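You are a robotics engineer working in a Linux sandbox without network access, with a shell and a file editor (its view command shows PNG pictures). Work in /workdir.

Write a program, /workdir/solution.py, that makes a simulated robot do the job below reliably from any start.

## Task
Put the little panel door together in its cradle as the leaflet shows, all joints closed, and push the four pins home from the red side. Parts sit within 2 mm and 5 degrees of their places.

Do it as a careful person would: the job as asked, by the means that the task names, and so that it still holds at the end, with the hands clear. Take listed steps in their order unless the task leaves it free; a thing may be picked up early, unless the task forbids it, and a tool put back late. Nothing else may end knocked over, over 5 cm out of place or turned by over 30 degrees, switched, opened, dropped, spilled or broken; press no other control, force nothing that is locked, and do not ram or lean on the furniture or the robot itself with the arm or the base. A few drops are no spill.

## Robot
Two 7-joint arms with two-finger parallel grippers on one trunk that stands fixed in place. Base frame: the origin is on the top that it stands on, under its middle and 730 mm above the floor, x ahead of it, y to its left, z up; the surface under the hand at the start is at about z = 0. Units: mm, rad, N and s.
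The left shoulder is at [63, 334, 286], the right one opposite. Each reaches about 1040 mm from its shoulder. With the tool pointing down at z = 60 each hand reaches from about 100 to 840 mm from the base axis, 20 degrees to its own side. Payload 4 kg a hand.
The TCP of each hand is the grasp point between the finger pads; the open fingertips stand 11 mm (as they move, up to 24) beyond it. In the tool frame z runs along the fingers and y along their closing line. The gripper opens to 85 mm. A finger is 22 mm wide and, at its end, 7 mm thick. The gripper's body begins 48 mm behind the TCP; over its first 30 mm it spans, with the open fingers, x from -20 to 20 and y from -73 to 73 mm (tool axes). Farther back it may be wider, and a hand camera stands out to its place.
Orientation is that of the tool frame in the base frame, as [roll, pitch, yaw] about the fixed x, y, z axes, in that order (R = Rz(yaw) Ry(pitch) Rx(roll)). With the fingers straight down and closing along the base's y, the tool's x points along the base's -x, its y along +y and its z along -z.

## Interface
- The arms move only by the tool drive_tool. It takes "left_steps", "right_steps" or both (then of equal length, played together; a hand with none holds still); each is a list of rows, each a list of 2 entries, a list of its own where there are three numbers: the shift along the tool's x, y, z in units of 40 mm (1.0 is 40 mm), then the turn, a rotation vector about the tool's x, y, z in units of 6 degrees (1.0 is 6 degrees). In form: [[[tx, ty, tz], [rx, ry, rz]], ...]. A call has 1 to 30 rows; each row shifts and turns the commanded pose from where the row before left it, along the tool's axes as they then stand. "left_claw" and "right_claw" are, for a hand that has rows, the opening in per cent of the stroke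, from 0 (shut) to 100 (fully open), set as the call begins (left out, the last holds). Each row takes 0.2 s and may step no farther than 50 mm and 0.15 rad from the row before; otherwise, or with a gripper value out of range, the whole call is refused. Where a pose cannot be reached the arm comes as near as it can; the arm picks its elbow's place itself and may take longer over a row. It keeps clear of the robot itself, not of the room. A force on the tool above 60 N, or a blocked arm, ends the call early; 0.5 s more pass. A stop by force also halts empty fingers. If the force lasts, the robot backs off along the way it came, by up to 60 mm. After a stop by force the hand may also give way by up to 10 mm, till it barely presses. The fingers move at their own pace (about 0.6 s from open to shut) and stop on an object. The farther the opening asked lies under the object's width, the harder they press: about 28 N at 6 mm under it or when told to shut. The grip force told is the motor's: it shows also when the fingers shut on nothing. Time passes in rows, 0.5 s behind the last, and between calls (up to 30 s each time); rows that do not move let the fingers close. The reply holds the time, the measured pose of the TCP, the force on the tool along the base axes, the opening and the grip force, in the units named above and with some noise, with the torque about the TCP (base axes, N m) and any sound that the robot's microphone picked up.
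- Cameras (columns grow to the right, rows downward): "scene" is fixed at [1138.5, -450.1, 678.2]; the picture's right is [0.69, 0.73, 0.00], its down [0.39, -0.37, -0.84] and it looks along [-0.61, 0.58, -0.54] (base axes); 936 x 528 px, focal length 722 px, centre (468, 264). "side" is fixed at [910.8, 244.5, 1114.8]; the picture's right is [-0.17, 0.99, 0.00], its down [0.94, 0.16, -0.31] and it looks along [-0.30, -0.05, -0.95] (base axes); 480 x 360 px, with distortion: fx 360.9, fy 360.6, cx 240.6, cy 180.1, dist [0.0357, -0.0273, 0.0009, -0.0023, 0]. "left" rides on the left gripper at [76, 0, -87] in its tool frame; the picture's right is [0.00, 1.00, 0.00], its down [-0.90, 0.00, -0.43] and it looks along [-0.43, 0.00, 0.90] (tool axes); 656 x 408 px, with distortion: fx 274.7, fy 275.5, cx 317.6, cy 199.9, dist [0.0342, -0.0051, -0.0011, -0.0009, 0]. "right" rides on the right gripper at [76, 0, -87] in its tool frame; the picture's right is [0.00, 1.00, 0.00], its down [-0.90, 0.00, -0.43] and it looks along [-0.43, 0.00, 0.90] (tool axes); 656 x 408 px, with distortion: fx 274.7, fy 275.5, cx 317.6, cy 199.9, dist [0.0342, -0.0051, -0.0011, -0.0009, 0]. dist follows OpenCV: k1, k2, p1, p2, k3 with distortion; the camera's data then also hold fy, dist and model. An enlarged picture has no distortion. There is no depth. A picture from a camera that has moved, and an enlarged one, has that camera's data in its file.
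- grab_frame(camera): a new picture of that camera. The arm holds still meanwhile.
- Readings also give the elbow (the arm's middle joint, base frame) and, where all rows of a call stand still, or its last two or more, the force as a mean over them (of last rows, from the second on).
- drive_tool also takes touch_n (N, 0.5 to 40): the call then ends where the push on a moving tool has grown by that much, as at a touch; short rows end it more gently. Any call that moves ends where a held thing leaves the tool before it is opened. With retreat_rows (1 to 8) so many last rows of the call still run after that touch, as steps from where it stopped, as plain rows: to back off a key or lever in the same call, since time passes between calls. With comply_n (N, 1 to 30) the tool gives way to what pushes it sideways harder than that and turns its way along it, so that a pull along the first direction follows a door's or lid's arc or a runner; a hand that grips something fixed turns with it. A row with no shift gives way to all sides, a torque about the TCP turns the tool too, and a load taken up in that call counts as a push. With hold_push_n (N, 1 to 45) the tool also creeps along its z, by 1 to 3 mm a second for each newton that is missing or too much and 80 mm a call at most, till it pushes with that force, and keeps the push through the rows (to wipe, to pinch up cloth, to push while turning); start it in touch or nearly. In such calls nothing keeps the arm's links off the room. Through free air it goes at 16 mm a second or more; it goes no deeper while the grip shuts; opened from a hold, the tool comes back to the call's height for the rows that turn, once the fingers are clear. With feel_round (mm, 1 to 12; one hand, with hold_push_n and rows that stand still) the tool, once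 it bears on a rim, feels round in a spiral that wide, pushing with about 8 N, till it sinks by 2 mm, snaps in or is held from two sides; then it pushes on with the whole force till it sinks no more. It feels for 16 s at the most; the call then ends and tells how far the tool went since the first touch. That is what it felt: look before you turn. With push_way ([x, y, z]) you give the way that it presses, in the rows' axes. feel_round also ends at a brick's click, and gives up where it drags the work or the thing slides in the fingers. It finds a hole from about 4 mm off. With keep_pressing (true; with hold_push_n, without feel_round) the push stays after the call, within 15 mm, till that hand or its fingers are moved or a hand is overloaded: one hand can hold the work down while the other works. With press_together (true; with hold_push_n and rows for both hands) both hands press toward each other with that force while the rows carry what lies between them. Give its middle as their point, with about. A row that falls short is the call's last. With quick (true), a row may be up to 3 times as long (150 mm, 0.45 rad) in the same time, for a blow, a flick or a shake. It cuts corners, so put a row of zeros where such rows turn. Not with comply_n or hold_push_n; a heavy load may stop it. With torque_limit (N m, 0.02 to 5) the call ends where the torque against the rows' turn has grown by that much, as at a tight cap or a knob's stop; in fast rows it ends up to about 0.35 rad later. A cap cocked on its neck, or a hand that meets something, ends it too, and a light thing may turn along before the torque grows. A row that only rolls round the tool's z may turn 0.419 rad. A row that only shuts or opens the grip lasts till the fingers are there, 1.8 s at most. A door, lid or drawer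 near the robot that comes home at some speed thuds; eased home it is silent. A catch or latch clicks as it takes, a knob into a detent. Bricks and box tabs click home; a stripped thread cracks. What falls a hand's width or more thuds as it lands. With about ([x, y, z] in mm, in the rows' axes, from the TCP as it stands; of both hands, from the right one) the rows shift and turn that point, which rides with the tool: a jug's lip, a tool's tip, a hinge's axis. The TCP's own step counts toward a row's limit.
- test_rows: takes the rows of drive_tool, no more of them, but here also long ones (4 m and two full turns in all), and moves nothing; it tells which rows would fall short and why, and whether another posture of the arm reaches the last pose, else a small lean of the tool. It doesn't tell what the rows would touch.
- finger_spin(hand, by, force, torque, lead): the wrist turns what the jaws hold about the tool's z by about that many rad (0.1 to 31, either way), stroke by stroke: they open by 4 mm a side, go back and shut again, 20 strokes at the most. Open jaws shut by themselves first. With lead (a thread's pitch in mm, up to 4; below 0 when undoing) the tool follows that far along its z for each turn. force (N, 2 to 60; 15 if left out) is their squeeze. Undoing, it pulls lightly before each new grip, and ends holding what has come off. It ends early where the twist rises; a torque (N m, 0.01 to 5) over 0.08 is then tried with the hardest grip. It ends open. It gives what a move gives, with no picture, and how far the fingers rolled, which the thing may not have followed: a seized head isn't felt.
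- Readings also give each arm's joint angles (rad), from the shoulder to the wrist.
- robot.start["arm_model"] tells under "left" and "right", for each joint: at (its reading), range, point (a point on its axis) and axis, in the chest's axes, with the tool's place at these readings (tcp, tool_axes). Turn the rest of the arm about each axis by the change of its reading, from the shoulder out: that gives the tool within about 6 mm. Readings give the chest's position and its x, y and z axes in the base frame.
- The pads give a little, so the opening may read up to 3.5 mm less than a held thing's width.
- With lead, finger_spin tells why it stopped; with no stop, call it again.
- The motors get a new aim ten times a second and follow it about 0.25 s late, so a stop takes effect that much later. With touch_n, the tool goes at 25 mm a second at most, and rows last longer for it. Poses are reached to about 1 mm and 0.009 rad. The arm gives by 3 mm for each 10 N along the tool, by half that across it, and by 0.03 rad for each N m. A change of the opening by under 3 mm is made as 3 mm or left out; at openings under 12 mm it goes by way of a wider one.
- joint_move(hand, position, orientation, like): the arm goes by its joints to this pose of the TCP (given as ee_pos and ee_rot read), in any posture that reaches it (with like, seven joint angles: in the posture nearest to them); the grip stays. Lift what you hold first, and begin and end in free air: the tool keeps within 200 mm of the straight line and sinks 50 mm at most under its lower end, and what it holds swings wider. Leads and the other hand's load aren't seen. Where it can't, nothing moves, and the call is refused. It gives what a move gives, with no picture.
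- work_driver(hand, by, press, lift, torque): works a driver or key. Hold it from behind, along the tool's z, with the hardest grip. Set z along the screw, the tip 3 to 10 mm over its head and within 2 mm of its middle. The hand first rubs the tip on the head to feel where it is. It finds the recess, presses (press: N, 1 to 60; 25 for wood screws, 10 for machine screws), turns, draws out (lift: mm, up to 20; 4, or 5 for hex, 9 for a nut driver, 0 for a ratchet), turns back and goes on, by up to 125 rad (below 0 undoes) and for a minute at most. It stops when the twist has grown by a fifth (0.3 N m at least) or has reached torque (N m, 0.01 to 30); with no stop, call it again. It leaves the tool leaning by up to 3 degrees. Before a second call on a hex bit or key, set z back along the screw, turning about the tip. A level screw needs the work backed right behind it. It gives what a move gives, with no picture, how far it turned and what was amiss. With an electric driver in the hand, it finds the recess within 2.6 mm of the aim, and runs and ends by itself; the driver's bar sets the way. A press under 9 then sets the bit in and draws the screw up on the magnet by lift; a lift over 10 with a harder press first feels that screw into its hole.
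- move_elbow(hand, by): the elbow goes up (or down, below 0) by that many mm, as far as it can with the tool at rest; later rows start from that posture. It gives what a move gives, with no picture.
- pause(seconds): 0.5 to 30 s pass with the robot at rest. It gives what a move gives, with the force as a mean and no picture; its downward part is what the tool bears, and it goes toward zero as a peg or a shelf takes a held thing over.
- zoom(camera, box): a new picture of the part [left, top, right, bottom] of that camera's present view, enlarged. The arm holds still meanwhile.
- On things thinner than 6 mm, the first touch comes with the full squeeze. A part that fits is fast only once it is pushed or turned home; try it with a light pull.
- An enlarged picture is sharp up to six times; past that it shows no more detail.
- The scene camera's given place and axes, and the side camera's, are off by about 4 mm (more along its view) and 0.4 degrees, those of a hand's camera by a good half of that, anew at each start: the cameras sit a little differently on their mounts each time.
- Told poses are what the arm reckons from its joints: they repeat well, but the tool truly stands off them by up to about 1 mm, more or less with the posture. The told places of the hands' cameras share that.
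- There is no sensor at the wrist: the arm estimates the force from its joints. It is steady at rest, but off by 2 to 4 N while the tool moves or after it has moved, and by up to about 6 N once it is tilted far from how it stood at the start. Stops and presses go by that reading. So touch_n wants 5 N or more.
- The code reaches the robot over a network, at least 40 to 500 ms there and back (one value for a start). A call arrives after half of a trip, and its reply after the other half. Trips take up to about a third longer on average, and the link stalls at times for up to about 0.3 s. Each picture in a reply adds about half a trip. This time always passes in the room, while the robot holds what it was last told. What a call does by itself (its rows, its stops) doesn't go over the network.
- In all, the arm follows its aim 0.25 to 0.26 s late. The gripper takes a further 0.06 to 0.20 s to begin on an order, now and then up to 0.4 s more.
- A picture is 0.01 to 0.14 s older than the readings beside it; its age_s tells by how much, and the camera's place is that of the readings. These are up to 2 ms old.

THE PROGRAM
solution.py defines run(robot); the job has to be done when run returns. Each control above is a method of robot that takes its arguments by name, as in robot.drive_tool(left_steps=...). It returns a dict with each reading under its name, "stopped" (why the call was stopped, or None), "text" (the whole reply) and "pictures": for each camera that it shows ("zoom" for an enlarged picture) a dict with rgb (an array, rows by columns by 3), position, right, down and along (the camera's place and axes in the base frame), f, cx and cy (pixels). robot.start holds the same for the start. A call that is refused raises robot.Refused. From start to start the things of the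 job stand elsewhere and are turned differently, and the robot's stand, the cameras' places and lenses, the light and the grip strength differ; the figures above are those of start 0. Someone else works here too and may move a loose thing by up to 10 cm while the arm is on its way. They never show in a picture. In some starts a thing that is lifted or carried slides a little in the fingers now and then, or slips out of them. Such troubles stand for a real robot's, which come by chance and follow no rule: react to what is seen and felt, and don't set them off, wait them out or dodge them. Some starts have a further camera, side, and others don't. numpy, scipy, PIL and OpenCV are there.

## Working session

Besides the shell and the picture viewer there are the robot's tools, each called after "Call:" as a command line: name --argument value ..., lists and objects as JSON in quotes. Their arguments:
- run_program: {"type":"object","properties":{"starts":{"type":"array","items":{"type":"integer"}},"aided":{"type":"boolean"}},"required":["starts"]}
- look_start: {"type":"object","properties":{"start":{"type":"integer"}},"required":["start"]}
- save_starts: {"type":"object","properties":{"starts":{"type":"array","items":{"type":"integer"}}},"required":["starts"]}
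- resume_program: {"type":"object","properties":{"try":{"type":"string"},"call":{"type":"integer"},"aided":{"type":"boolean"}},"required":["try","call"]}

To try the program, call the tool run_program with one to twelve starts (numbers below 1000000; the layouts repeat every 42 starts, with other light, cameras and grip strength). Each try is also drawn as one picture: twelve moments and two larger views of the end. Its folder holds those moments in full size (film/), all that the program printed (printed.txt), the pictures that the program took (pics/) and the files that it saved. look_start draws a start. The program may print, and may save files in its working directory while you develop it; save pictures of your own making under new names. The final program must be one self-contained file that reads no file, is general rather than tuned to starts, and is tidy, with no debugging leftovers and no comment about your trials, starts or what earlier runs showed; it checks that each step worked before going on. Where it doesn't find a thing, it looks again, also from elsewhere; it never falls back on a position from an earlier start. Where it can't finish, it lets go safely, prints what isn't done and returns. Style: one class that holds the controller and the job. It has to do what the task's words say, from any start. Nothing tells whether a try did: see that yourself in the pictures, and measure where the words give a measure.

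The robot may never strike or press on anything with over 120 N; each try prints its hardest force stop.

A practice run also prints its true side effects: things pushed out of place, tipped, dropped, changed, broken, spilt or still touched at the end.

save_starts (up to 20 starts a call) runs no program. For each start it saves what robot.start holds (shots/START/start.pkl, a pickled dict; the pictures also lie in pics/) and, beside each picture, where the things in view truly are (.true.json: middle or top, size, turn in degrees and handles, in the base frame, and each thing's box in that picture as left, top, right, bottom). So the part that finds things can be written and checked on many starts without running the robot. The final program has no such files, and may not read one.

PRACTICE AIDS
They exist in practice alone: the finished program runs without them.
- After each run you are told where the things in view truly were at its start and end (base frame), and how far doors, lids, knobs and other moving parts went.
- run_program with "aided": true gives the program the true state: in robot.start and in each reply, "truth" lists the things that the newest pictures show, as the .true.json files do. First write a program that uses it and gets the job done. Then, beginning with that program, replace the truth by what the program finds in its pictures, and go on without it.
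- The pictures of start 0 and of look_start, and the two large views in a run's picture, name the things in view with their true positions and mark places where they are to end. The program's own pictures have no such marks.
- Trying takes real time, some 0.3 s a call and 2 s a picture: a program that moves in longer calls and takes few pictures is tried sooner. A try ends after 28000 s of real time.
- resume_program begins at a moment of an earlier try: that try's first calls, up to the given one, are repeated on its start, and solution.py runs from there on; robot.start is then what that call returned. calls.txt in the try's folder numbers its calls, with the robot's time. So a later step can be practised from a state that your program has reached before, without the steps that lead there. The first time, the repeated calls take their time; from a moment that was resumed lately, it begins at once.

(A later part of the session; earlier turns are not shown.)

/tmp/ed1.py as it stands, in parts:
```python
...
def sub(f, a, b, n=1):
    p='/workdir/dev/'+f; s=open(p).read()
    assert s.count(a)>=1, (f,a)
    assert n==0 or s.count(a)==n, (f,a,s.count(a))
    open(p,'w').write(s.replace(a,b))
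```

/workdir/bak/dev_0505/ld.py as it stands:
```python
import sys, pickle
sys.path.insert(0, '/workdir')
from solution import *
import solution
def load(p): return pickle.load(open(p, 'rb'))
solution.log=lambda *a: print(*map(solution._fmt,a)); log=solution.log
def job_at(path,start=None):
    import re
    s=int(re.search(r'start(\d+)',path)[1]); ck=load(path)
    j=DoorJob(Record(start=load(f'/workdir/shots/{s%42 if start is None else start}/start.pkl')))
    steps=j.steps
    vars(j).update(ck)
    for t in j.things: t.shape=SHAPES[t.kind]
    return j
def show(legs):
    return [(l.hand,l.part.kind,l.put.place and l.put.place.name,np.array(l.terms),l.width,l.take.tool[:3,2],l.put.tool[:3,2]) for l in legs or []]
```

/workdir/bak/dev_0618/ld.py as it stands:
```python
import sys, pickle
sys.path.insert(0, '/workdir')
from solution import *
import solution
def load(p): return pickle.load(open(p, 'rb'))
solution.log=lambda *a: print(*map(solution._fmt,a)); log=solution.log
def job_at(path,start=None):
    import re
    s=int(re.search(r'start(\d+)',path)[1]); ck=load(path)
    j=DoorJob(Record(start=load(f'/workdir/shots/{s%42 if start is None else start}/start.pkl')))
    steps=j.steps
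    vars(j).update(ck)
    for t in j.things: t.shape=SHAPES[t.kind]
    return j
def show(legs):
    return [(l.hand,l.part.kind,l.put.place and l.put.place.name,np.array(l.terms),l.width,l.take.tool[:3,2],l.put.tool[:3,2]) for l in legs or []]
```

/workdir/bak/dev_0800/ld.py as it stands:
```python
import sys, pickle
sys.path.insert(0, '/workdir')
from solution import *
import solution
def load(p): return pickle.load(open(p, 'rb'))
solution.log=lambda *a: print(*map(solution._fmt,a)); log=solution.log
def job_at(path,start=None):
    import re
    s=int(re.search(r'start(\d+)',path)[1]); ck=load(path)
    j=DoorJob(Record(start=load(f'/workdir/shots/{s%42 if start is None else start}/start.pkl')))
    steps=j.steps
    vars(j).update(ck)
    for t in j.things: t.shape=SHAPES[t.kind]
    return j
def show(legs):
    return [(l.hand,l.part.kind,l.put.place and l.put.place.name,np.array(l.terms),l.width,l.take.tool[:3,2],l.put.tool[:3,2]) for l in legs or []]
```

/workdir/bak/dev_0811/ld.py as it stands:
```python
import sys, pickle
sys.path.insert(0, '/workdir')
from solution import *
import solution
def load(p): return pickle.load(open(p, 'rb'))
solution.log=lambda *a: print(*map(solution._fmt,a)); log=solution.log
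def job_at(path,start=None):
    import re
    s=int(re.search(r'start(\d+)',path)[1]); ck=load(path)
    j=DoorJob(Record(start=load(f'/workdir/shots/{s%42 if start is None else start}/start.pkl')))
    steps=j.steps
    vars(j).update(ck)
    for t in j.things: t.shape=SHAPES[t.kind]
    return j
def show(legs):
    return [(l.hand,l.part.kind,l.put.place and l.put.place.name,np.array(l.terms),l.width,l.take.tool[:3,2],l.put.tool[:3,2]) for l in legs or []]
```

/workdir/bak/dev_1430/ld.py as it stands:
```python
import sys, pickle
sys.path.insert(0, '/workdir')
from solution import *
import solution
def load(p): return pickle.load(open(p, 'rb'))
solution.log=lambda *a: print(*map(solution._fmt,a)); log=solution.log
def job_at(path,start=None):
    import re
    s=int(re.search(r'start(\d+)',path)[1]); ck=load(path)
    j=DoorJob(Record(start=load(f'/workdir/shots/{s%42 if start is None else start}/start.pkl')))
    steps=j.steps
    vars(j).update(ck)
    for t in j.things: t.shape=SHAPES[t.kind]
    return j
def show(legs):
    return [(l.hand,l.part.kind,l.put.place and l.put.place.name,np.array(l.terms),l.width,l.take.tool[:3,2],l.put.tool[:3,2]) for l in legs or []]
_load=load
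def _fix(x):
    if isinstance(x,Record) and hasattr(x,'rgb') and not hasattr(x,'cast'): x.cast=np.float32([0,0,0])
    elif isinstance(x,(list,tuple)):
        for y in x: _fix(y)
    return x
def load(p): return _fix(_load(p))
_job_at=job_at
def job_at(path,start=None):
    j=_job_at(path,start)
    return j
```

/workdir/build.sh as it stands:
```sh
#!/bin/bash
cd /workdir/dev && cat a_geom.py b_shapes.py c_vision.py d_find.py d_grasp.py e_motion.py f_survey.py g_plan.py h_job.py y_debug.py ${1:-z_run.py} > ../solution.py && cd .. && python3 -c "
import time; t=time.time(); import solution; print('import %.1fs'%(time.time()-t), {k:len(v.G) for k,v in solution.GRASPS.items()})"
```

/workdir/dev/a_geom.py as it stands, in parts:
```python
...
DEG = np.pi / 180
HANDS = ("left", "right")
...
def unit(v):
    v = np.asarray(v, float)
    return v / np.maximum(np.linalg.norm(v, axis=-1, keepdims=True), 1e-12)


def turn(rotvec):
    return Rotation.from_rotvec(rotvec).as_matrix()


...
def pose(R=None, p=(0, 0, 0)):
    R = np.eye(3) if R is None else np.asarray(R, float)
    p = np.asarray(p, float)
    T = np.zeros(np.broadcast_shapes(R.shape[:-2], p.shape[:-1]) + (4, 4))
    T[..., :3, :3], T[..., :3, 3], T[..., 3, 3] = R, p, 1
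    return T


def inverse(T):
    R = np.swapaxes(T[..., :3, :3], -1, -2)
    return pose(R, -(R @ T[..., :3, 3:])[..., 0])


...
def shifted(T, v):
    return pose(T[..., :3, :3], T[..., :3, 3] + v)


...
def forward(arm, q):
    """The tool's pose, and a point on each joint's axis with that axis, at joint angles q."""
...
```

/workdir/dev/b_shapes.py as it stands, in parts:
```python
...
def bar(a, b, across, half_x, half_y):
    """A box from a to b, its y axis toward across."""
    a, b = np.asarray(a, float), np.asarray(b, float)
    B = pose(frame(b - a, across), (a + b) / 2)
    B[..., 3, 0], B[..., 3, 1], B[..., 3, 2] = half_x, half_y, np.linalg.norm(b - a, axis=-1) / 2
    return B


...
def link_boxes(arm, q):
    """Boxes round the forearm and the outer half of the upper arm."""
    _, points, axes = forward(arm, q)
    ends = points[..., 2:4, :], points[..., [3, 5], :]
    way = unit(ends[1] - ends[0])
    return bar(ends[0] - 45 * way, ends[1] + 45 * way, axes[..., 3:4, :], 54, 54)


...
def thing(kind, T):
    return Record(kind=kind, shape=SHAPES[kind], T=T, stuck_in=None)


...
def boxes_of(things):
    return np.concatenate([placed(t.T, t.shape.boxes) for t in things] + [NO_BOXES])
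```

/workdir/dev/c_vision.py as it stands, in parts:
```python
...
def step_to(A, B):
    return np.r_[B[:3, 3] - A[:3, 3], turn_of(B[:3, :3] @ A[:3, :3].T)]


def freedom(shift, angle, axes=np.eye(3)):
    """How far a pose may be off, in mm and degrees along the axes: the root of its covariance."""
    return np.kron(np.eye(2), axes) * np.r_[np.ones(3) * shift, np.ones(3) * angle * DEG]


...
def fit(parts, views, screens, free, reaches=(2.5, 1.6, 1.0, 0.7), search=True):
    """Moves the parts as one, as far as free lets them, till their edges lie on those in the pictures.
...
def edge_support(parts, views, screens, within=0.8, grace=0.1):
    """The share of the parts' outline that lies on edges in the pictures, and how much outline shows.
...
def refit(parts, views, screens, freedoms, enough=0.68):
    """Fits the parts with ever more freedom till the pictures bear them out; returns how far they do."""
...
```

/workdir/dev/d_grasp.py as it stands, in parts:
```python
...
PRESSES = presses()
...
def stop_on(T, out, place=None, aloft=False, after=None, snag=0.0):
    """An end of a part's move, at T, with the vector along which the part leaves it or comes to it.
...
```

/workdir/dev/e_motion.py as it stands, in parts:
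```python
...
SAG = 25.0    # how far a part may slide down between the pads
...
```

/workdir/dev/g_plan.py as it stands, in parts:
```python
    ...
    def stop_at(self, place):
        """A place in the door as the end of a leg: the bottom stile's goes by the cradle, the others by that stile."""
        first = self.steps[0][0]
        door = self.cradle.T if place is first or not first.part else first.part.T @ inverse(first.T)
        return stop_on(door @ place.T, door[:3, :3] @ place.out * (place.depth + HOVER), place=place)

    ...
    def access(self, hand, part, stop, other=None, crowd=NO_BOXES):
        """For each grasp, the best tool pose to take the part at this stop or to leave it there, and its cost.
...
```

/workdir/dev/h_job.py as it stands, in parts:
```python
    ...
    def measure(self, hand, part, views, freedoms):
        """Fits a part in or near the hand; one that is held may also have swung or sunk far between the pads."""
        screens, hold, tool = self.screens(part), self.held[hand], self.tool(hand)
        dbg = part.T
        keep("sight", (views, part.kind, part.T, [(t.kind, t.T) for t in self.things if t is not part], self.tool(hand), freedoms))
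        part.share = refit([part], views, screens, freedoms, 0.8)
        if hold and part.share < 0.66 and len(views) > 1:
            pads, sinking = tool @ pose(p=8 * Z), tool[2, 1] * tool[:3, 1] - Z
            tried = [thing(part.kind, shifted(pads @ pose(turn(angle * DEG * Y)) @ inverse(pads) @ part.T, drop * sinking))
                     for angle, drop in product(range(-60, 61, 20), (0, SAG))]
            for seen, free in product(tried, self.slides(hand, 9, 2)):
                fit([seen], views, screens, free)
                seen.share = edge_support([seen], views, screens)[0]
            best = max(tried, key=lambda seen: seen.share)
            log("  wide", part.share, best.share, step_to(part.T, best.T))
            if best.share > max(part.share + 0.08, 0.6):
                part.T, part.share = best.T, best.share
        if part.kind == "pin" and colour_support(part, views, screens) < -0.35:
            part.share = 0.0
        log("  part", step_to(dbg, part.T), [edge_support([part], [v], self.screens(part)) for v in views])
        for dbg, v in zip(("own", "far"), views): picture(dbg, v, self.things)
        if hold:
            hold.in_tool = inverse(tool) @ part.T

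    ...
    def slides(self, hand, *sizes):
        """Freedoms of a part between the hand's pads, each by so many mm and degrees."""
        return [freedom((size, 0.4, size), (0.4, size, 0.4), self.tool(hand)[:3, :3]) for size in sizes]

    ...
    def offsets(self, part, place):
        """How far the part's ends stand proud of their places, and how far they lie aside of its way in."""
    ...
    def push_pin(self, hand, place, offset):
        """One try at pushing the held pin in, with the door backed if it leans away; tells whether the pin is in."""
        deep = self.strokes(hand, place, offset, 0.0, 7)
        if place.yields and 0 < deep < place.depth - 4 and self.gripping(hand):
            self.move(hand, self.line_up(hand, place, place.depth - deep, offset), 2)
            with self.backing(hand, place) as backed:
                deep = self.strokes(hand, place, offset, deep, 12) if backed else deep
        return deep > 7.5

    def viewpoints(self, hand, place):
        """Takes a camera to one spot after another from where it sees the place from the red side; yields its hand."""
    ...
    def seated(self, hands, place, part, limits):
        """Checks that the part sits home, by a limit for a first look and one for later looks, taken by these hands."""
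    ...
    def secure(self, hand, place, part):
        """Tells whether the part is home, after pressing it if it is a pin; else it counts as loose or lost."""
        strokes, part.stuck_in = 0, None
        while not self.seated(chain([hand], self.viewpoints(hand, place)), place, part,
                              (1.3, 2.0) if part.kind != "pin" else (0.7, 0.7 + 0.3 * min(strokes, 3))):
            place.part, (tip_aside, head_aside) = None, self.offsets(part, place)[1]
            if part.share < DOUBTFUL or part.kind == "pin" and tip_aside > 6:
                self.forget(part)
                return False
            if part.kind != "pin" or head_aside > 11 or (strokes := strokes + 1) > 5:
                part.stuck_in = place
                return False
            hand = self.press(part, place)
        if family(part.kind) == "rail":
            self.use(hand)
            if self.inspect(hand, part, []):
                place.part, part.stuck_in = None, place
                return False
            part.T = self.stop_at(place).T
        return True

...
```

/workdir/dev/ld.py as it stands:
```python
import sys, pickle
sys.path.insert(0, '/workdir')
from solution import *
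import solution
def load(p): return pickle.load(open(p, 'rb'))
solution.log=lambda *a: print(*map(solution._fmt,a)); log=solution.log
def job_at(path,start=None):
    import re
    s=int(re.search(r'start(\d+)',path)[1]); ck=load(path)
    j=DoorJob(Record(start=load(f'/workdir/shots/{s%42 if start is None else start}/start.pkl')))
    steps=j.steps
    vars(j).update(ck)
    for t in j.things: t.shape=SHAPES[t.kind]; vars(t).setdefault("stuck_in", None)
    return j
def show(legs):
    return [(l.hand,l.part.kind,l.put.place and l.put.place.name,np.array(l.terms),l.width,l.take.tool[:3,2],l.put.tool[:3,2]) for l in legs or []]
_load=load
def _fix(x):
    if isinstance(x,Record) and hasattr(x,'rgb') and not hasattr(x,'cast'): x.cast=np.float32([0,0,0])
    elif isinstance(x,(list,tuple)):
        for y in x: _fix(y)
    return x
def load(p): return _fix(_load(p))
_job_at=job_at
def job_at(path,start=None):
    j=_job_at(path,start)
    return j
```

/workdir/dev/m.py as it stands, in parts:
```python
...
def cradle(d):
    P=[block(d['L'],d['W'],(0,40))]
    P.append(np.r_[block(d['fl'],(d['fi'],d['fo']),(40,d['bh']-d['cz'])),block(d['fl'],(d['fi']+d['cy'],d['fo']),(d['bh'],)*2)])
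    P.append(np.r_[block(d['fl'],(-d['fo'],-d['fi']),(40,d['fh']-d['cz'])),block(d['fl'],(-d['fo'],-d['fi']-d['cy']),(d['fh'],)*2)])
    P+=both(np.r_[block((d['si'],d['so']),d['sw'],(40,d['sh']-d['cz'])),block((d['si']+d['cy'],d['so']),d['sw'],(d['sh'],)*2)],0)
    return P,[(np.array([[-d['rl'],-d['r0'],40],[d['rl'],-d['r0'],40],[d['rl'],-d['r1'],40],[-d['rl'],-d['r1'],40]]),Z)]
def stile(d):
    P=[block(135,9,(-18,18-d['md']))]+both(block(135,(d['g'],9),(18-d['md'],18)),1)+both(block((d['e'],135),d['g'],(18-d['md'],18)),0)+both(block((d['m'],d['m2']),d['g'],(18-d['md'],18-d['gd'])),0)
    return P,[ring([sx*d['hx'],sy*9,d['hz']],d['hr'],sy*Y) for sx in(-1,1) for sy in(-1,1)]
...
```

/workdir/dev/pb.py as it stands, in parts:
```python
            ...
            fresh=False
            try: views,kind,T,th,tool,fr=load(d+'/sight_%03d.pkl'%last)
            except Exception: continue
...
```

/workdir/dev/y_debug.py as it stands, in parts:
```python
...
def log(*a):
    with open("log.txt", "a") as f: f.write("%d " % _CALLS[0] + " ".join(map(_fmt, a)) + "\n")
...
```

```bash
cd /workdir; cat /tmp/ed1.py; grep -E "BRACE|astride" runs/037_start*/log.txt | cut -c1-140; ls runs/037_start85/ck_* runs/037_start69/ck_* runs/037_start97/ck_* | tr '\n' ' '
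```

```text
import re
def sub(f, a, b, n=1):
    p='/workdir/dev/'+f; s=open(p).read()
    assert s.count(a)>=1, (f,a)
    assert n==0 or s.count(a)==n, (f,a,s.count(a))
    open(p,'w').write(s.replace(a,b))
runs/037_start65/log.txt:456 BRACE first upper pin left 4.55 [-60.0 -0.1 233.9] [-0.0 0.0 -1.0]
runs/037_start65/log.txt:461   astride True 20.50 [-0.5 -1.6 1.3]
runs/037_start68/log.txt:538 BRACE first upper pin right 7.35 [17.2 -0.2 224.0] [-0.7 0.0 -0.7]
runs/037_start68/log.txt:544   astride True 20.70 [-0.5 -2.4 -3.7]
runs/037_start68/log.txt:592 BRACE first upper pin right 8.41 [46.0 -0.3 232.1] [-0.9 0.0 -0.5]
runs/037_start68/log.txt:598   astride True 20.70 [-1.3 -0.1 -4.2]
runs/037_start69/log.txt:523 BRACE second upper pin right inf [-79.8 -0.2 192.5] [0.9 -0.0 0.5]
runs/037_start69/log.txt:557 BRACE second upper pin right inf [-79.9 -0.2 192.6] [0.9 -0.0 0.5]
runs/037_start69/log.txt:569 BRACE second upper pin right inf [-79.9 -0.2 192.6] [0.9 -0.0 0.5]
runs/037_start69/log.txt:625 BRACE second upper pin right inf [-79.8 -0.3 192.5] [0.9 -0.0 0.5]
runs/037_start69/log.txt:680 BRACE second upper pin right inf [-79.9 -0.4 192.5] [0.9 0.0 0.5]
runs/037_start69/log.txt:692 BRACE second upper pin right inf [-79.9 -0.4 192.5] [0.9 -0.0 0.5]
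runs/037_start69/log.txt:715 BRACE second upper pin right inf [-79.9 -0.3 192.5] [0.9 -0.0 0.5]
runs/037_start69/log.txt:727 BRACE second upper pin right inf [-79.9 -0.3 192.5] [0.9 -0.0 0.5]
runs/037_start69/log.txt:752 BRACE first upper pin right inf [-79.9 -0.3 192.5] [0.9 -0.0 0.5]
runs/037_start69/log.txt:830 BRACE first upper pin right inf [-79.9 -0.2 192.5] [0.9 0.0 0.5]
runs/037_start69/log.txt:1023 BRACE first upper pin right inf [-79.9 -0.2 192.5] [0.9 0.0 0.5]
runs/037_start69/log.txt:1035 BRACE first upper pin right inf [-79.9 -0.2 192.5] [0.9 -0.0 0.5]
runs/037_start69/log.txt:1058 BRACE first upper pin right inf [-79.9 -0.1 192.5] [0.9 -0.0 0.5]
runs/037_start69/log.txt:1070 BRACE first upper pin right inf [-80.0 -0.1 192.5] [0.9 -0.0 0.5]
runs/037_start69/log.txt:1099 BRACE second upper pin right inf [-80.0 0.0 192.6] [0.9 -0.0 0.5]
runs/037_start85/log.txt:503 BRACE first upper pin left 6.88 [0.4 -1.2 228.0] [-0.0 0.0 -1.0]
runs/037_start85/log.txt:508   astride True 20.40 [-1.2 -0.4 -0.9]
runs/037_start85/log.txt:580 BRACE second upper pin right inf [-80.3 -0.7 192.2] [0.9 -0.0 0.5]
runs/037_start85/log.txt:592 BRACE second upper pin right inf [-80.3 -0.7 192.2] [0.9 -0.0 0.5]
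runs/037_start85/log.txt:604 BRACE second upper pin right inf [-80.3 -0.7 192.2] [0.9 -0.0 0.5]
runs/037_start85/log.txt:633 BRACE second upper pin right inf [-80.4 -1.1 191.9] [0.9 -0.0 0.5]
runs/037_start87/log.txt:512 BRACE first upper pin left 5.05 [-43.2 1.3 234.2] [-0.7 -0.0 -0.7]
runs/037_start87/log.txt:517   astride True 20.80 [-0.5 0.7 1.1]
runs/037_start87/log.txt:617 BRACE second upper pin right 5.05 [43.0 1.0 234.0] [0.7 -0.0 -0.7]
runs/037_start87/log.txt:623   astride True 20.40 [-3.9 1.2 -0.9]
runs/037_start87/log.txt:644 BRACE second upper pin right 5.05 [43.0 1.0 234.0] [0.7 -0.0 -0.7]
runs/037_start87/log.txt:650   astride True 20.40 [-2.4 2.1 0.8]
runs/037_start89/log.txt:716 BRACE second upper pin right 4.97 [53.6 -0.9 237.2] [0.3 0.0 -1.0]
runs/037_start89/log.txt:722   astride True 20.30 [-1.3 -0.3 2.4]
runs/037_start91/log.txt:622 BRACE second upper pin left 4.55 [59.5 -0.2 233.9] [0.0 0.0 -1.0]
runs/037_start91/log.txt:627   astride True 20.90 [-0.7 0.4 -0.6]
runs/037_start96/log.txt:545 BRACE first upper pin left 5.90 [-12.9 -0.3 227.9] [-0.5 0.0 -0.9]
runs/037_start96/log.txt:550   astride True 20.50 [-2.7 0.0 1.3]
runs/037_start96/log.txt:594 BRACE first upper pin left 5.90 [-12.9 -0.3 227.8] [-0.5 0.0 -0.9]
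runs/037_start96/log.txt:599   astride True 20.90 [-1.1 0.1 0.7]
runs/037_start96/log.txt:692 BRACE second upper pin left 6.43 [-6.3 -0.1 227.1] [0.3 -0.0 -1.0]
runs/037_start96/log.txt:697   astride True 20.90 [-1.2 1.0 0.2]
runs/037_start97/log.txt:566 BRACE first upper pin right inf [-80.5 0.1 192.2] [0.9 0.0 0.5]
runs/037_start97/log.txt:577 BRACE first upper pin right inf [-80.5 0.1 192.3] [0.9 0.0 0.5]
runs/037_start97/log.txt:594 BRACE first upper pin right inf [-80.5 0.0 192.3] [0.9 0.0 0.5]
runs/037_start97/log.txt:611 BRACE first upper pin right inf [-80.5 0.0 192.3] [0.9 0.0 0.5]
runs/037_start97/log.txt:628 BRACE first upper pin right inf [-80.5 0.0 192.3] [0.9 0.0 0.5]
runs/037_start97/log.txt:645 BRACE first upper pin right inf [-80.5 0.1 192.4] [0.9 0.0 0.5]
runs/037_start69/ck_102.pkl runs/037_start69/ck_1084.pkl runs/037_start69/ck_149.pkl runs/037_start69/ck_188.pkl runs/037_start69/ck_207.pkl runs/037_start69/ck_231.pkl runs/037_start69/ck_272.pkl runs/037_start69/ck_305.pkl runs/037_start69/ck_336.pkl runs/037_start69/ck_371.pkl runs/037_start69/ck_407.pkl runs/037_start69/ck_467.pkl runs/037_start69/ck_597.pkl runs/037_start69/ck_653.pkl runs/037_start69/ck_71.pkl runs/037_start69/ck_739.pkl runs/037_start69/ck_779.pkl runs/037_start69/ck_971.pkl runs/037_start85/ck_101.pkl runs/037_start85/ck_147.pkl runs/037_start85/ck_195.pkl runs/037_start85/ck_261.pkl runs/037_start85/ck_295.pkl runs/037_start85/ck_327.pkl runs/037_start85/ck_362.pkl runs/037_start85/ck_379.pkl runs/037_start85/ck_382.pkl runs/037_start85/ck_400.pkl runs/037_start85/ck_439.pkl runs/037_start85/ck_477.pkl runs/037_start85/ck_522.pkl runs/037_start85/ck_608.pkl runs/037_start85/ck_70.pkl runs/037_start97/ck_110.pkl runs/037_start97/ck_147.pkl runs/037_start97/ck_191.pkl runs/037_start97/ck_231.pkl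 runs/037_start97/ck_264.pkl runs/037_start97/ck_296.pkl runs/037_start97/ck_330.pkl runs/037_start97/ck_376.pkl runs/037_start97/ck_439.pkl runs/037_start97/ck_503.pkl runs/037_start97/ck_64.pkl runs/037_start97/ck_651.pkl 
```

```bash
cd /workdir; grep -nE "^(5[4-9][0-9]|6[0-4][0-9]) " runs/037_start69/log.txt | grep -vE "scene|door " | cut -c1-200 | head -70
```

```text
365:543     advance True 0.88 [0.5 0.2 0.8] 14.80
366:545   depth -0.57 nominal 8.45 0.69 st[0,0,57]/2 st[1,9,211]/177 pi[118,-26,200]/88 pi[117,-11,62]/90 pi[-117,-11,64
367:545 RETRY second upper pin
368:548     advance True 0.51 [-0.1 -0.5 0.8] 14.80
371:550   part [0.0 -0.3 0.4][0.3 -0.2 0.0] ((0.82 48.24) (0.79 24.60))
372:554     advance True 0.66 [-0.3 -0.8 0.8] 14.80
373:556   depth 2.59 nominal 8.96 0.68 st[0,0,57]/1 st[1,5,211]/177 pi[118,-26,207]/88 pi[118,-12,62]/91 pi[-117,-11,64
374:557 BRACE second upper pin right inf [-79.9 -0.2 192.6] [0.9 -0.0 0.5]
375:557 RETRY second upper pin
376:560     advance True 0.71 [-0.1 -1.2 1.7] 14.80
379:562   part [-0.1 0.2 -0.7][0.1 -0.0 -0.0] ((0.86 48.04) (0.63 24.57))
380:566     advance True 0.78 [-0.4 -1.4 2.0] 14.80
381:568   depth 9.13 nominal 9.20 0.71 st[0,0,57]/0 st[1,-1,211]/180 pi[119,-26,204]/89 pi[118,-12,62]/92 pi[-117,-11,6
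382:569 BRACE second upper pin right inf [-79.9 -0.2 192.6] [0.9 -0.0 0.5]
383:570 TRUTH-OFF drawbore pin [592.0 349.0 11.0] -152.00 97 149.39
384:571 TRUTH-OFF drawbore pin [577.0 344.0 8.0] 21.00 90 136.14
387:573   part [0.0 0.0 0.0][0.0 0.0 0.0] ((0.05 34.74) (0.22 19.49))
388:573 RESULT second upper pin 0.00 0.00 ([0.0 0.0] [0.0 0.0]) st[0,0,57]/0 st[1,0,211]/180 pi[118,-11,62]/92 pi[-117,-11,64]/92 ra[-116,0,135]/0 ra[1,0,134]/180 ra[118,0,133]/180 pa[60,-1,134]/0 pa[
391:576   part [0.0 0.0 0.0][0.0 0.0 0.0] ((0.22 47.90) (0.22 19.52))
392:576 RESULT second upper pin 0.00 0.00 ([-0.0 -0.0] [0.0 0.0]) st[0,0,57]/0 st[0,0,211]/180 pi[118,-11,63]/92 pi[-117,-11,63]/92 ra[-117,0,134]/0 ra[0,0,134]/180 ra[117,0,134]/180 pa[59,-1,134]/0 p
395:579   part [0.0 0.0 0.0][0.0 0.0 0.0] ((0.16 47.81) (0.23 19.54))
396:579 RESULT second upper pin 0.00 0.00 ([-0.0 -0.0] [0.0 0.0]) st[0,0,57]/0 st[0,0,211]/180 pi[118,-11,63]/92 pi[-117,-11,63]/92 ra[-117,0,134]/0 ra[0,0,134]/180 ra[117,0,134]/180 pa[59,-1,134]/0 p
399:582   part [0.0 0.0 0.0][0.0 0.0 0.0] ((0.20 49.28) (0.22 19.50))
400:582 RESULT second upper pin 0.00 0.00 ([-0.0 -0.0] [0.0 0.0]) st[0,0,57]/0 st[0,0,211]/180 pi[118,-11,63]/92 pi[-117,-11,63]/92 ra[-117,-1,134]/0 ra[0,0,134]/180 ra[117,1,134]/180 pa[59,0,134]/0 p
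401:582 FAILED pin
402:582 search left [465.7 291.2 0.0] Counter({'pin': 1})
403:593 POSTURE left 0.14 [0.7 0.1 0.0 2.1 0.5 0.9 -0.2] [0.8 0.1 0.1 2.1 0.5 0.9 -0.2] time: 1054.7 left_ee_pos: [382.2, 236.0, 239.2] left_ee_rot: [-2.73, -0.064, -0.782] left_ft_force: [-0.6, -0.4,
404:597   board [0.0 0.0 0.0][0.0 0.0 0.0] (0.56 457.97)
405:597 found pin [576.0 343.9 8.4] 0.78 108.35 0.67
406:597 CHECKPOINT first upper pin 1059.50
407:597 PLAN first upper pin ((left second upper pin [0.3 1.4 0.4] 15 [0.1 0.1 -1.0] [0.0 -0.0 -1.0])) 0.80 1059.50
408:599 POSTURE left 0.19 [-0.1 -0.0 0.3 1.3 -0.1 1.0 0.4] [0.1 -0.0 0.5 1.3 -0.1 1.0 0.4] time: 1068.2 left_ee_pos: [569.3, 482.9, 628.8] left_ee_rot: [-2.885, -0.911, -0.115] left_ft_force: [-1.9, -
409:602 hover pin [-0.8 -0.2 -0.5][-0.3 -0.4 -2.1] 0.72 87.49 0.66
410:604     advance True 1.11 [0.2 -0.7 1.3] 34.00
411:605 hover pin [0.4 0.5 -0.2][-1.1 -0.3 1.7] 0.82 88.02 0.68
412:609     advance True 0.81 [0.4 -1.1 1.7] 34.00
413:610 closed [0.9 0.2 0.5][0.3 0.1 0.2] 14.80 [-0.1 -0.8 1.3]
416:615   part [-0.7 -0.4 0.5][-0.3 0.2 0.0] ((0.81 54.56) (0.76 35.40))
417:615   room 9.36
418:616     advance True 1.06 [1.3 -0.3 1.5] 14.80
421:618   part [-0.4 0.1 0.7][-0.6 0.4 -0.0] ((0.82 49.10) (0.80 24.71))
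422:622     advance True 0.50 [0.1 -0.3 1.6] 14.80
423:624   depth 8.79 nominal 8.78 0.71 st[0,0,57]/0 st[1,0,211]/180 pi[118,-26,205]/89 pi[118,-11,63]/92 pi[-117,-11,63
424:625 BRACE second upper pin right inf [-79.8 -0.3 192.5] [0.9 -0.0 0.5]
425:626 TRUTH-OFF drawbore pin [529.0 389.0 8.0] -28.00 80 129.91
426:627 TRUTH-OFF drawbore pin [529.0 390.0 8.0] -31.00 90 130.66
429:629   part [0.0 0.0 0.0][0.0 0.0 0.0] ((0.14 34.88) (0.24 19.51))
430:629 RESULT second upper pin 0.00 0.00 ([0.0 0.0] [0.0 0.0]) st[0,0,57]/0 st[1,0,211]/180 pi[118,-11,62]/92 pi[-117,-11,64]/92 ra[-116,0,135]/0 ra[1,0,134]/180 ra[118,0,133]/180 pa[60,-1,134]/0 pa[
433:632   part [0.0 0.0 0.0][0.0 0.0 0.0] ((0.23 47.82) (0.23 19.52))
434:632 RESULT second upper pin 0.00 0.00 ([-0.0 -0.0] [0.0 0.0]) st[0,0,57]/0 st[1,0,211]/180 pi[118,-11,63]/92 pi[-117,-11,63]/92 ra[-117,0,134]/0 ra[0,0,134]/180 ra[117,1,134]/180 pa[60,-1,134]/0 p
437:635   part [0.0 0.0 0.0][0.0 0.0 0.0] ((0.16 47.76) (0.21 19.52))
438:635 RESULT second upper pin 0.00 0.00 ([-0.0 -0.0] [0.0 0.0]) st[0,0,57]/0 st[1,0,211]/180 pi[118,-11,63]/92 pi[-117,-11,63]/92 ra[-117,0,134]/0 ra[0,0,134]/180 ra[117,0,134]/180 pa[59,-1,134]/0 p
441:638   part [0.0 0.0 0.0][0.0 0.0 0.0] ((0.18 49.31) (0.24 19.50))
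442:638 RESULT second upper pin 0.00 0.00 ([-0.0 -0.0] [0.0 0.0]) st[0,0,57]/0 st[1,0,211]/180 pi[118,-11,63]/92 pi[-117,-11,63]/92 ra[-117,0,134]/0 ra[0,0,134]/180 ra[117,1,134]/180 pa[60,0,134]/0 pa
443:638 FAILED pin
444:638 search left [465.8 291.1 0.0] Counter({'pin': 1})
```

```bash
cd /workdir; cat > /tmp/dp.py <<'E'
import glob,re
for f in sorted(glob.glob('/workdir/runs/03[0-7]_start*/log.txt')):
    L=open(f).read().splitlines(); ds=[]
    for i,l in enumerate(L):
        w=l.split()
        if len(w)>2 and w[1]=='depth': ds.append(float(w[2]))
        elif len(w)>1 and w[1] in('BRACE',): ds.append('B' if 'inf' not in l else 'b')
        elif len(w)>1 and w[1]=='RETRY' and 'pin' in l: ds.append('R')
        elif len(w)>1 and w[1]=='RESULT' and ds:
            last=[d for d in ds if not isinstance(d,str)]
            if last and (last[-1]<21 or 'R' in ds): print(f.split('/')[-2],w[0],' '.join(w[2:5]),ds,'->',w[5],w[6])
            ds=[]
        elif len(w)>1 and w[1]=='CHECKPOINT': ds=[]
E
python3 /tmp/dp.py | cut -c1-250; grep -E "^(5[5-9][0-9]|6[0-5][0-9]) " runs/037_start97/log.txt | grep -E "depth|PRESS|RESULT|RETRY" | cut -c1-170
```

```text
030_start18 519 first upper pin [3.95, 9.17, 10.41, 11.61] -> 0.86 11.62
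030_start19 511 first upper pin [8.13, 8.07, 17.81, 17.88, 18.77] -> 0.85 5.61
030_start21 562 first upper pin [3.29, 10.1, 10.23, 12.98] -> 0.84 8.48
030_start24 526 second upper pin [5.9, 6.14, 4.83, 6.56, 'R', 5.56, 8.52, 17.8, 17.66, 19.47] -> 0.90 4.08
031_start1 555 second upper pin [2.93, 4.83, 4.55, 4.57, 'R', 9.3, 17.51, 24.24] -> 0.87 0.54
031_start25 548 second upper pin [4.6, 8.61, 8.81, 12.8, 12.92, 14.1] -> 0.66 9.33
031_start46 570 second lower pin [-0.03, 0.02, 'R', -0.33, -0.39, 'R', -0.65, -0.73, 'R', 9.91, 19.94, 23.57] -> 0.81 0.18
031_start48 607 second upper pin [6.22, 10.01] -> 0.49 10.79
032_start44 628 second upper pin [1.08, 8.87, 9.09, 11.55] -> 0.90 11.08
032_start55 594 first upper pin [3.6, 9.03, 12.86, 15.55, 15.01, 16.1] -> 0.86 7.09
033_start66 532 first upper pin [10.07, 11.47, 12.77] -> 0.89 11.53
034_start57 595 second upper pin [0.65, 1.22, 'R', 1.24, 3.25, 3.48, 6.35, 6.95, 8.91] -> 0.65 13.47
034_start57 678 second upper pin [-1.65, 2.02, 'R', 0.34, 6.72, 6.94, 7.5] -> 0.44 0.00
034_start57 732 second upper pin [1.21, 8.34, 8.67, 9.89] -> 0.85 11.68
034_start59 593 first upper pin [5.94, 10.5, 12.13, 20.27, 21.87, 20.91] -> 0.82 3.15
034_start60 387 second lower pin [8.86, 17.15, 20.33, 20.34, 20.44, 20.36] -> 0.85 0.09
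034_start62 698 first upper pin [8.24, 8.51, 17.19, 16.66, 16.75] -> 0.87 7.23
034_start65 457 first upper pin [9.23, 10.63, 11.19] -> 0.83 14.17
034_start67 571 first upper pin [4.4, 9.62, 10.44, 16.62, 17.57, 17.78] -> 0.87 6.99
037_start68 619 first upper pin [-2.3, -2.36, 'R', 1.7, 4.03, 3.72, 4.46, 'B', 5.05, 7.0, 'R', -0.8, -1.03, 'R', 1.76, 9.22, 9.97, 11.36, 'B', 18.35, 19.16, 22.0, 23.71] -> 0.90 0.70
037_start69 573 second upper pin [4.86, 'b', 'R', -0.04, 'R', -0.57, 'R', 2.59, 'b', 'R', 9.13, 'b'] -> 0.00 0.00
037_start69 629 second upper pin [8.79, 'b'] -> 0.00 0.00
037_start69 756 first upper pin [9.33, 'b'] -> 0.00 0.00
037_start69 834 first upper pin [8.51, 'b'] -> 0.00 0.00
037_start85 608 second upper pin [0.63, 'b', 'R', 1.38, 'b', 'R', 7.61, 'b'] -> 0.49 0.06
037_start87 635 second upper pin [8.56, 'B', 16.75] -> 0.86 6.83
037_start96 619 first upper pin [-1.78, 2.03, 'B', 5.49, 5.74, 5.78, 5.76, 'R', -0.29, 3.79, 3.35, 11.89, 11.67, 12.28, 'B', 18.67, 18.7, 18.54, 20.09] -> 0.84 4.35
037_start97 570 first upper pin [4.62, 8.92, 8.9, 10.66, 'b'] -> 0.64 13.32
556   depth 4.62 nominal 9.72 0.75 st[0,0,57]/0 st[-1,5,211]/178 pi[117,-11,63]/92 pi[117,-7,205]/91 pi[-118,-25,20
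559   depth 8.92 nominal 9.79 0.76 st[0,0,57]/0 st[0,2,211]/180 pi[117,-11,63]/92 pi[117,-10,205]/92 pi[-118,-25,20
562   depth 8.90 nominal 18.51 0.75 st[0,0,57]/2 st[0,10,211]/177 pi[117,-11,63]/91 pi[116,-3,206]/89 pi[-118,-16,20
565   depth 10.66 nominal 18.37 0.76 st[0,0,57]/1 st[0,8,211]/177 pi[117,-11,63]/91 pi[117,-4,205]/90 pi[-118,-16,205
570 RESULT first upper pin 0.64 13.32 ([13.3 13.2] [4.6 4.7]) st[0,0,57]/0 st[0,0,211]/180 pi[116,-12,63]/92 pi[117,-11,205]/92 pi[-117,-24,203]/97 pi[-117,-11,63]/92 ra[
573 RESULT first upper pin 0.79 14.07 ([14.1 13.8] [1.1 4.5]) st[0,0,57]/0 st[0,0,211]/180 pi[116,-12,63]/92 pi[117,-11,205]/92 pi[-117,-24,203]/97 pi[-117,-11,63]/92 ra[
573 PRESS first upper pin left 13.92 [inf inf inf inf inf inf 2.3 inf 0.5 0.3 3.4 1.0] [-0.1 -0.5 -0.8]
583 RESULT first upper pin 0.84 12.71 ([12.7 12.6] [0.8 3.3]) st[0,0,57]/0 st[0,0,211]/180 pi[116,-12,63]/92 pi[117,-11,205]/92 pi[-118,-23,203]/96 pi[-118,-11,63]/92 ra[
587 RESULT first upper pin 0.70 13.35 ([13.4 13.2] [0.9 3.6]) st[0,0,57]/0 st[0,1,211]/180 pi[116,-12,63]/92 pi[117,-10,205]/92 pi[-117,-22,203]/96 pi[-117,-11,63]/92 ra[
587 PRESS first upper pin left 13.26 [inf inf inf inf inf inf 2.3 inf 0.5 0.3 3.4 1.0] [-0.1 -0.5 -0.8]
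600 RESULT first upper pin 0.83 11.51 ([11.5 11.3] [1.6 3.2]) st[0,0,57]/0 st[0,0,211]/180 pi[116,-12,63]/92 pi[116,-11,205]/92 pi[-117,-21,203]/96 pi[-118,-11,63]/92 ra[
604 RESULT first upper pin 0.83 10.72 ([10.7 10.5] [0.8 3.7]) st[0,0,57]/0 st[0,0,211]/180 pi[116,-12,63]/92 pi[117,-12,205]/92 pi[-117,-21,203]/96 pi[-117,-11,63]/92 ra[
604 PRESS first upper pin left 10.62 [inf inf inf inf inf inf 2.3 inf 0.5 0.3 3.4 1.0] [-0.1 -0.5 -0.8]
617 RESULT first upper pin 0.81 8.61 ([8.6 8.5] [0.6 3.3]) st[0,0,57]/0 st[0,0,211]/180 pi[116,-12,63]/92 pi[117,-11,205]/92 pi[-117,-19,204]/96 pi[-117,-11,63]/92 ra[117
621 RESULT first upper pin 0.84 8.14 ([8.1 7.8] [1.9 4.2]) st[0,0,57]/0 st[0,0,211]/180 pi[116,-12,63]/92 pi[117,-11,205]/92 pi[-117,-18,204]/96 pi[-117,-11,63]/92 ra[117
621 PRESS first upper pin left 7.96 [inf inf inf inf inf inf 2.3 inf 0.5 0.3 3.4 1.0] [-0.1 -0.5 -0.8]
634 RESULT first upper pin 0.90 5.58 ([5.6 5.3] [1.6 3.6]) st[0,0,57]/0 st[0,0,211]/180 pi[116,-12,63]/92 pi[117,-11,205]/92 pi[-117,-16,204]/93 pi[-117,-11,63]/92 ra[117
638 RESULT first upper pin 0.84 5.45 ([5.5 5.3] [1.4 2.6]) st[0,0,57]/0 st[0,0,211]/180 pi[116,-12,63]/92 pi[117,-12,205]/92 pi[-117,-15,204]/93 pi[-117,-11,63]/92 ra[117
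638 PRESS first upper pin left 5.38 [inf inf inf inf inf inf 2.3 inf 0.5 0.3 3.4 1.0] [-0.1 -0.5 -0.8]
651 RESULT first upper pin 0.84 0.49 ([-0.3 -0.3] [2.4 2.5]) st[0,0,57]/0 st[0,0,211]/180 pi[116,-12,63]/92 pi[117,-11,205]/92 pi[-117,-11,205]/92 pi[-117,-11,63]/92 ra[1
655 RESULT first lower pin 0.81 0.53 ([0.5 0.5] [0.7 1.4]) st[0,0,57]/0 st[1,0,211]/180 pi[117,-12,62]/92 pi[117,-11,204]/92 pi[-117,-11,206]/92 pi[-117,-11,64]/92 ra[117
659 RESULT second lower pin 0.82 0.27 ([0.3 0.3] [1.6 1.1]) st[0,0,57]/0 st[1,0,211]/180 pi[117,-12,63]/92 pi[117,-12,205]/92 pi[-117,-11,205]/92 pi[-117,-11,63]/92 ra[11
```

```bash
cd /workdir; cat > /tmp/br.py <<'E'
exec(open('/workdir/dev/ld.py').read())
import glob
for path,pl in (('037_start85/ck_522',1),('037_start69/ck_467',1),('037_start97/ck_503',0)):
    j=job_at('/workdir/runs/%s.pkl'%path)
    place=j.steps[-1][pl]; stile=j.steps[-3][0].part
    print(path,'cradle',j.cradle.T[:3,3].round(),j.cradle.T[:3,0].round(2),'pin',j.stop_at(place).T[:3,3].round())
    for h in HANDS:
        a=j.access(h,stile,stop_on(stile.T,Z)); print('  ',h,'free grasps',np.isfinite(a.total).sum(),a.total.min())
        pin=thing('pin',j.stop_at(place).T)
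        a=j.access(h,pin,j.stop_at(place)); print('  ',h,'pin puts',np.isfinite(a.total).sum(),a.total.min())
        a=j.access(h,pin,j.stop_at(place),Record(table=PRESSES,total=PRESSES.cost)); print('  ',h,'presses',a.total.round(1))
E
python3 /tmp/br.py; grep -h "PLAN.*upper pin" runs/037_start85/log.txt runs/037_start69/log.txt runs/037_start97/log.txt | cut -c1-200
```

```text
037_start85/ck_522 cradle [586. 140.  -1.] [ 0.98 -0.18  0.  ] pin [699. 108. 205.]
   left free grasps 257 1.1952665737703219
   left pin puts 150 0.8361454822991337
   left presses [inf inf 0.8 inf 0.  0.  0.1 0.  0.5 0.  3.4 1. ]
   right free grasps 187 1.3427113448878811
   right pin puts 240 0.5329189881961068
   right presses [0.  0.  0.  0.  0.  0.  0.2 0.  0.6 0.  3.6 1. ]
037_start69/ck_467 cradle [557. 218.   0.] [-0.83  0.55  0.  ] pin [467. 294. 206.]
   left free grasps 277 1.1993845735432753
   left pin puts 158 0.7454189881960885
   left presses [inf inf 0.5 0.7 0.  0.1 0.2 0.  0.5 0.  3.5 1. ]
   right free grasps 0 inf
   right pin puts 0 inf
   right presses [inf inf inf inf inf inf inf inf inf inf inf inf]
037_start97/ck_503 cradle [583. 177.  -0.] [-0.35  0.94 -0.  ] pin [634.  72. 206.]
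   left free grasps 275 1.1955000881481639
   left pin puts 65 1.0361454822991538
   left presses [inf inf inf inf inf inf 2.3 inf 0.5 0.3 3.4 1. ]
   right free grasps 91 1.361892430101503
   right pin puts 6 2.3094893450194935
   right presses [inf inf inf inf inf inf inf inf inf inf inf inf]
477 PLAN first upper pin ((right first upper pin [0.3 2.0 0.5] 15 [0.1 0.1 -1.0] [0.5 -0.1 -0.9])) 0.80 909.00
522 PLAN second upper pin ((left None [2.1 0.7 2.1] 15 [0.1 0.5 -0.9] [0.3 -0.8 -0.5]) (left second upper pin [0.3 1.1 0.9] 15 [-0.0 0.0 -1.0] [0.3 -0.1 -1.0])) 0.80 978.60
467 PLAN first upper pin ((right None [1.2 1.7 1.1] 15 [-0.0 -0.0 -1.0] [0.0 0.0 -1.0]) (left second upper pin [0.3 1.1 0.4] 15 [0.0 0.0 -1.0] [-0.0 -0.0 -1.0])) 0.80 867.70
597 PLAN first upper pin ((left second upper pin [0.3 1.4 0.4] 15 [0.1 0.1 -1.0] [0.0 -0.0 -1.0])) 0.80 1059.50
653 PLAN first upper pin ((left second upper pin [0.3 1.7 0.4] 15 [-0.1 -0.0 -1.0] [-0.0 -0.0 -1.0])) 0.80 1152.30
739 PLAN first upper pin ((left first upper pin [0.0 0.0 1.0] 15 [0.0 0.0 -1.0] [0.2 -0.1 -1.0])) 0.80 1256.30
779 PLAN first upper pin ((left None [2.2 4.6 0.6] 15 [0.1 -0.2 -1.0] [0.0 0.0 -1.0]) (left first upper pin [0.3 1.1 0.9] 15 [0.0 0.0 -1.0] [0.2 -0.1 -1.0])) 0.80 1319.30
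971 PLAN first upper pin ((left None [6.0 1.7 0.8] 52 [-0.1 -0.1 -1.0] [-0.0 -0.0 -1.0]) (left first upper pin [0.3 1.1 0.9] 15 [-0.0 -0.0 -1.0] [0.2 -0.1 -1.0])) 0.80 1786.30
1084 PLAN first upper pin ((left second upper pin [0.0 0.0 2.4] 15 [0.2 -0.1 -1.0] [0.4 -0.3 -0.9])) 0.80 1937.40
439 PLAN first upper pin ((right None [6.0 1.2 0.8] 52 [-0.0 -0.1 -1.0] [-0.0 -0.0 -1.0]) (left second upper pin [0.3 1.1 0.4] 15 [-0.0 -0.0 -1.0] [0.3 -0.9 -0.3])) 0.80 713.70
503 PLAN first upper pin ((left None [6.0 13.1 0.8] 52 [0.1 -0.2 -1.0] [-0.0 -0.0 -1.0]) (left first upper pin [0.3 1.1 0.9] 15 [-0.0 -0.0 -1.0] [0.1 -0.2 -1.0])) -1.50 813.40
```

```bash
cd /workdir; cat > /tmp/e.py <<'E'
exec(open('/tmp/ed1.py').read())
sub('b_shapes.py','''    """Boxes round the forearm and the outer half of the upper arm."""
    _, points, axes = forward(arm, q)
    ends = points[..., 2:4, :], points[..., [3, 5], :]
    way = unit(ends[1] - ends[0])
    return bar(ends[0] - 45 * way, ends[1] + 45 * way, axes[..., 3:4, :], 54, 54)''','''    """Boxes round the upper arm, from where it has left the shoulder, and round the forearm."""
    _, points, axes = forward(arm, q)
    ends = points[..., 2:4, :], points[..., [3, 5], :]
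    way = unit(ends[1] - ends[0])
    return bar(ends[0] - [[85], [45]] * way, ends[1] + 45 * way, axes[..., 3:4, :], 54, 54)''')
open('/workdir/dev/c_vision.py','a').write('''

def try_poses(part, poses, views, screens, freedoms):
    """Fits the part afresh from each of the poses, and takes the best fit if it is clearly better than the part's own."""
    tried = [thing(part.kind, T) for T in poses]
    for seen, free in product(tried, freedoms):
        fit([seen], views, screens, free)
        seen.share = edge_support([seen], views, screens)[0]
    best = max(tried, key=lambda seen: seen.share)
    log("  wide", part.share, best.share, step_to(part.T, best.T))
    if best.share > max(part.share + 0.08, 0.6):
        part.T, part.share = best.T, best.share
''')
s=open('/workdir/dev/h_job.py').read()
a=s.index('            tried = [thing(part.kind, shifted(pads'); b=s.index('        if part.kind == "pin" and colour_support')
s=s[:a]+'''            try_poses(part, [shifted(pads @ pose(turn(angle * DEG * Y)) @ inverse(pads) @ part.T, drop * sinking)
                             for angle, drop in product(range(-60, 61, 20), (0, SAG))],
                      views, screens, self.slides(hand, 9, 2))
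        elif not hold and part.kind == "pin" and part.share < 0.75:
            try_poses(part, part.T @ pose(p=np.outer((5, 10, 15, 20), Z)), views, screens, [freedom(3, 5), freedom(1, 2)])
        if not hold and edge_support([part], views, screens)[1] < 18:
            part.share = 0.0
'''+s[b:]
open('/workdir/dev/h_job.py','w').write(s)
sub('h_job.py','''"""Fits a part in or near the hand; one that is held may also have swung or sunk far between the pads."""''','''"""Fits a part in or near the hand; it may have swung or sunk far between the pads, or stand far out of its hole."""''')
sub('h_job.py','return deep > 7.5','return deep > 10')
sub('h_job.py','''        strokes, part.stuck_in = 0, None
        while not self.seated(chain([hand], self.viewpoints(hand, place)), place, part,
                              (1.3, 2.0) if part.kind != "pin" else (0.7, 0.7 + 0.3 * min(strokes, 3))):
            place.part, (tip_aside, head_aside) = None, self.offsets(part, place)[1]
''','''        pressed, part.stuck_in = [], None
        while not self.seated(chain([hand], self.viewpoints(hand, place)), place, part,
                              (1.3, 2.0) if part.kind != "pin" else (0.7, 0.7 + 0.3 * min(len(pressed), 3))):
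            place.part, (proud, (tip_aside, head_aside)) = None, self.offsets(part, place)
''')
sub('h_job.py','''            if part.kind != "pin" or head_aside > 11 or (strokes := strokes + 1) > 5:
                part.stuck_in = place
                return False
''','''            pressed.append(proud.mean())
            if part.kind != "pin" or head_aside > 11 or len(pressed) > 4 + (pressed[0] - pressed[-1]) / 1.5:
                part.stuck_in = place
                return False
''')
E
python3 /tmp/e.py; ./build.sh
cat > /tmp/st.py <<'E'
exec(open('/workdir/dev/ld.py').read())
import glob,re
solution.log=lambda *a:None
rows=[]
for f in sorted(glob.glob('/workdir/runs/03[47]_start*/log.txt')):
    for l in open(f):
        w=l.split()
        if len(w)>5 and w[1]=='RESULT':
            k=w.index('pin') if 'pin' in w[:6] else None
            p=f[:-7]+'sight_%03d.pkl'%int(w[0])
            try: views,kind,T,others,tool,frees=load(p)
            except Exception as e: continue
            part=thing(kind,T); scr=boxes_of([thing(*o) for o in others])
            if kind!='pin':
                rows.append((kind,edge_support([part],views,scr)[1],0,0)); continue
            part.share=refit([part],views,scr,frees,0.8); s0=part.share; d0=(part.T-T)[:3,3]@T[:3,2]
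            if s0<0.75: try_poses(part, part.T @ pose(p=np.outer((5, 10, 15, 20), Z)), views, scr, [freedom(3, 5), freedom(1, 2)])
            am=edge_support([part],views,scr)[1]; d1=(part.T-T)[:3,3]@T[:3,2]
            x=117 if w[2]=='second' else -117; z=205 if w[3]=='upper' else 63
            tr=[list(map(int,m)) for m in re.findall(r'pi\[(-?\d+),(-?\d+),(-?\d+)\]',l)]
            tr=[t for t in tr if abs(t[0]-x)<8 and abs(t[2]-z)<12]
            t=-11-tr[0][1] if tr else None
            rows.append((kind,am,part.share,d1))
            if s0<0.7 or am<25 or t is None or abs(t-d1)>2.2: print(f.split('/')[-2],w[0],w[2],w[3],'share %.2f->%.2f proud %.1f->%.1f amount %.0f true'%(s0,part.share,d0,d1,am),t,flush=True)
for k in set(r[0] for r in rows): print(k,np.percentile([r[1] for r in rows if r[0]==k],[0,2,10,50]).round())
E
timeout 500 python3 /tmp/st.py
```

```text
import 1.3s {'stile': 752, 'end rail': 1092, 'centre rail': 546, 'panel': 104, 'pin': 710}
034_start52 496 second lower share 0.46->0.46 proud 0.5->0.5 amount 84 true None
034_start52 499 second lower share 0.49->0.49 proud 7.5->7.5 amount 86 true None
034_start52 510 second lower share 0.59->0.68 proud 16.3->18.6 amount 21 true None
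034_start52 513 second lower share 0.73->0.73 proud 1.0->1.0 amount 82 true None
034_start57 595 second upper share 0.65->0.87 proud 13.1->13.2 amount 93 true 13
034_start57 678 second upper share 0.44->0.88 proud 0.0->14.2 amount 94 true 14
034_start57 681 second upper share 0.66->0.86 proud 16.2->13.6 amount 83 true 15
034_start57 802 second upper share 0.97->0.97 proud -0.2->-0.2 amount 3 true 1
034_start60 506 second upper share 0.83->0.83 proud 0.1->0.1 amount 25 true 0
034_start63 511 second upper share 0.83->0.83 proud -0.0->-0.0 amount 20 true 0
034_start67 586 first upper share 0.86->0.86 proud 1.9->1.9 amount 36 true 6
037_start68 650 second upper share 0.89->0.89 proud -0.1->-0.1 amount 19 true 0
037_start69 573 second upper share 0.25->0.25 proud 0.0->0.0 amount 54 true None
037_start69 576 second upper share 0.31->0.31 proud 0.0->0.0 amount 67 true None
037_start69 579 second upper share 0.30->0.30 proud 0.0->0.0 amount 67 true None
037_start69 582 second upper share 0.29->0.29 proud 0.0->0.0 amount 69 true None
037_start69 629 second upper share 0.28->0.28 proud 0.0->0.0 amount 54 true None
037_start69 632 second upper share 0.33->0.33 proud 0.0->0.0 amount 67 true None
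037_start69 635 second upper share 0.28->0.28 proud 0.0->0.0 amount 67 true None
037_start69 638 second upper share 0.35->0.35 proud 0.0->0.0 amount 69 true None
037_start69 756 first upper share 0.27->0.27 proud 0.0->0.0 amount 60 true None
037_start69 759 first upper share 0.27->0.27 proud 0.0->0.0 amount 72 true None
037_start69 762 first upper share 0.20->0.20 proud 0.0->0.0 amount 74 true None
037_start69 765 first upper share 0.29->0.29 proud 0.0->0.0 amount 73 true None
037_start69 834 first upper share 0.24->0.24 proud 0.0->0.0 amount 60 true None
037_start69 837 first upper share 0.30->0.30 proud 0.0->0.0 amount 72 true None
037_start69 840 first upper share 0.22->0.22 proud 0.0->0.0 amount 74 true None
037_start69 843 first upper share 0.27->0.27 proud 0.0->0.0 amount 73 true None
037_start85 608 second upper share 0.49->0.88 proud 0.1->15.8 amount 50 true 15
037_start85 639 second upper share 0.85->0.85 proud 0.2->0.2 amount 6 true 16
037_start87 531 first upper share 0.89->0.89 proud 0.3->0.3 amount 70 true -2
037_start87 661 second upper share 0.87->0.87 proud 0.4->0.4 amount 80 true -2
037_start89 762 first upper share 0.82->0.82 proud -0.3->-0.3 amount 85 true 2
037_start91 657 second upper share 0.82->0.82 proud -0.1->-0.1 amount 20 true 0
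037_start97 570 first upper share 0.64->0.87 proud 13.2->13.4 amount 93 true 13
centre rail [167. 180. 212. 231.]
pin [ 3. 22. 49. 72.]
panel [176. 183. 192. 211.]
end rail [150. 153. 185. 215.]
stile [170. 171. 180. 318.]
```

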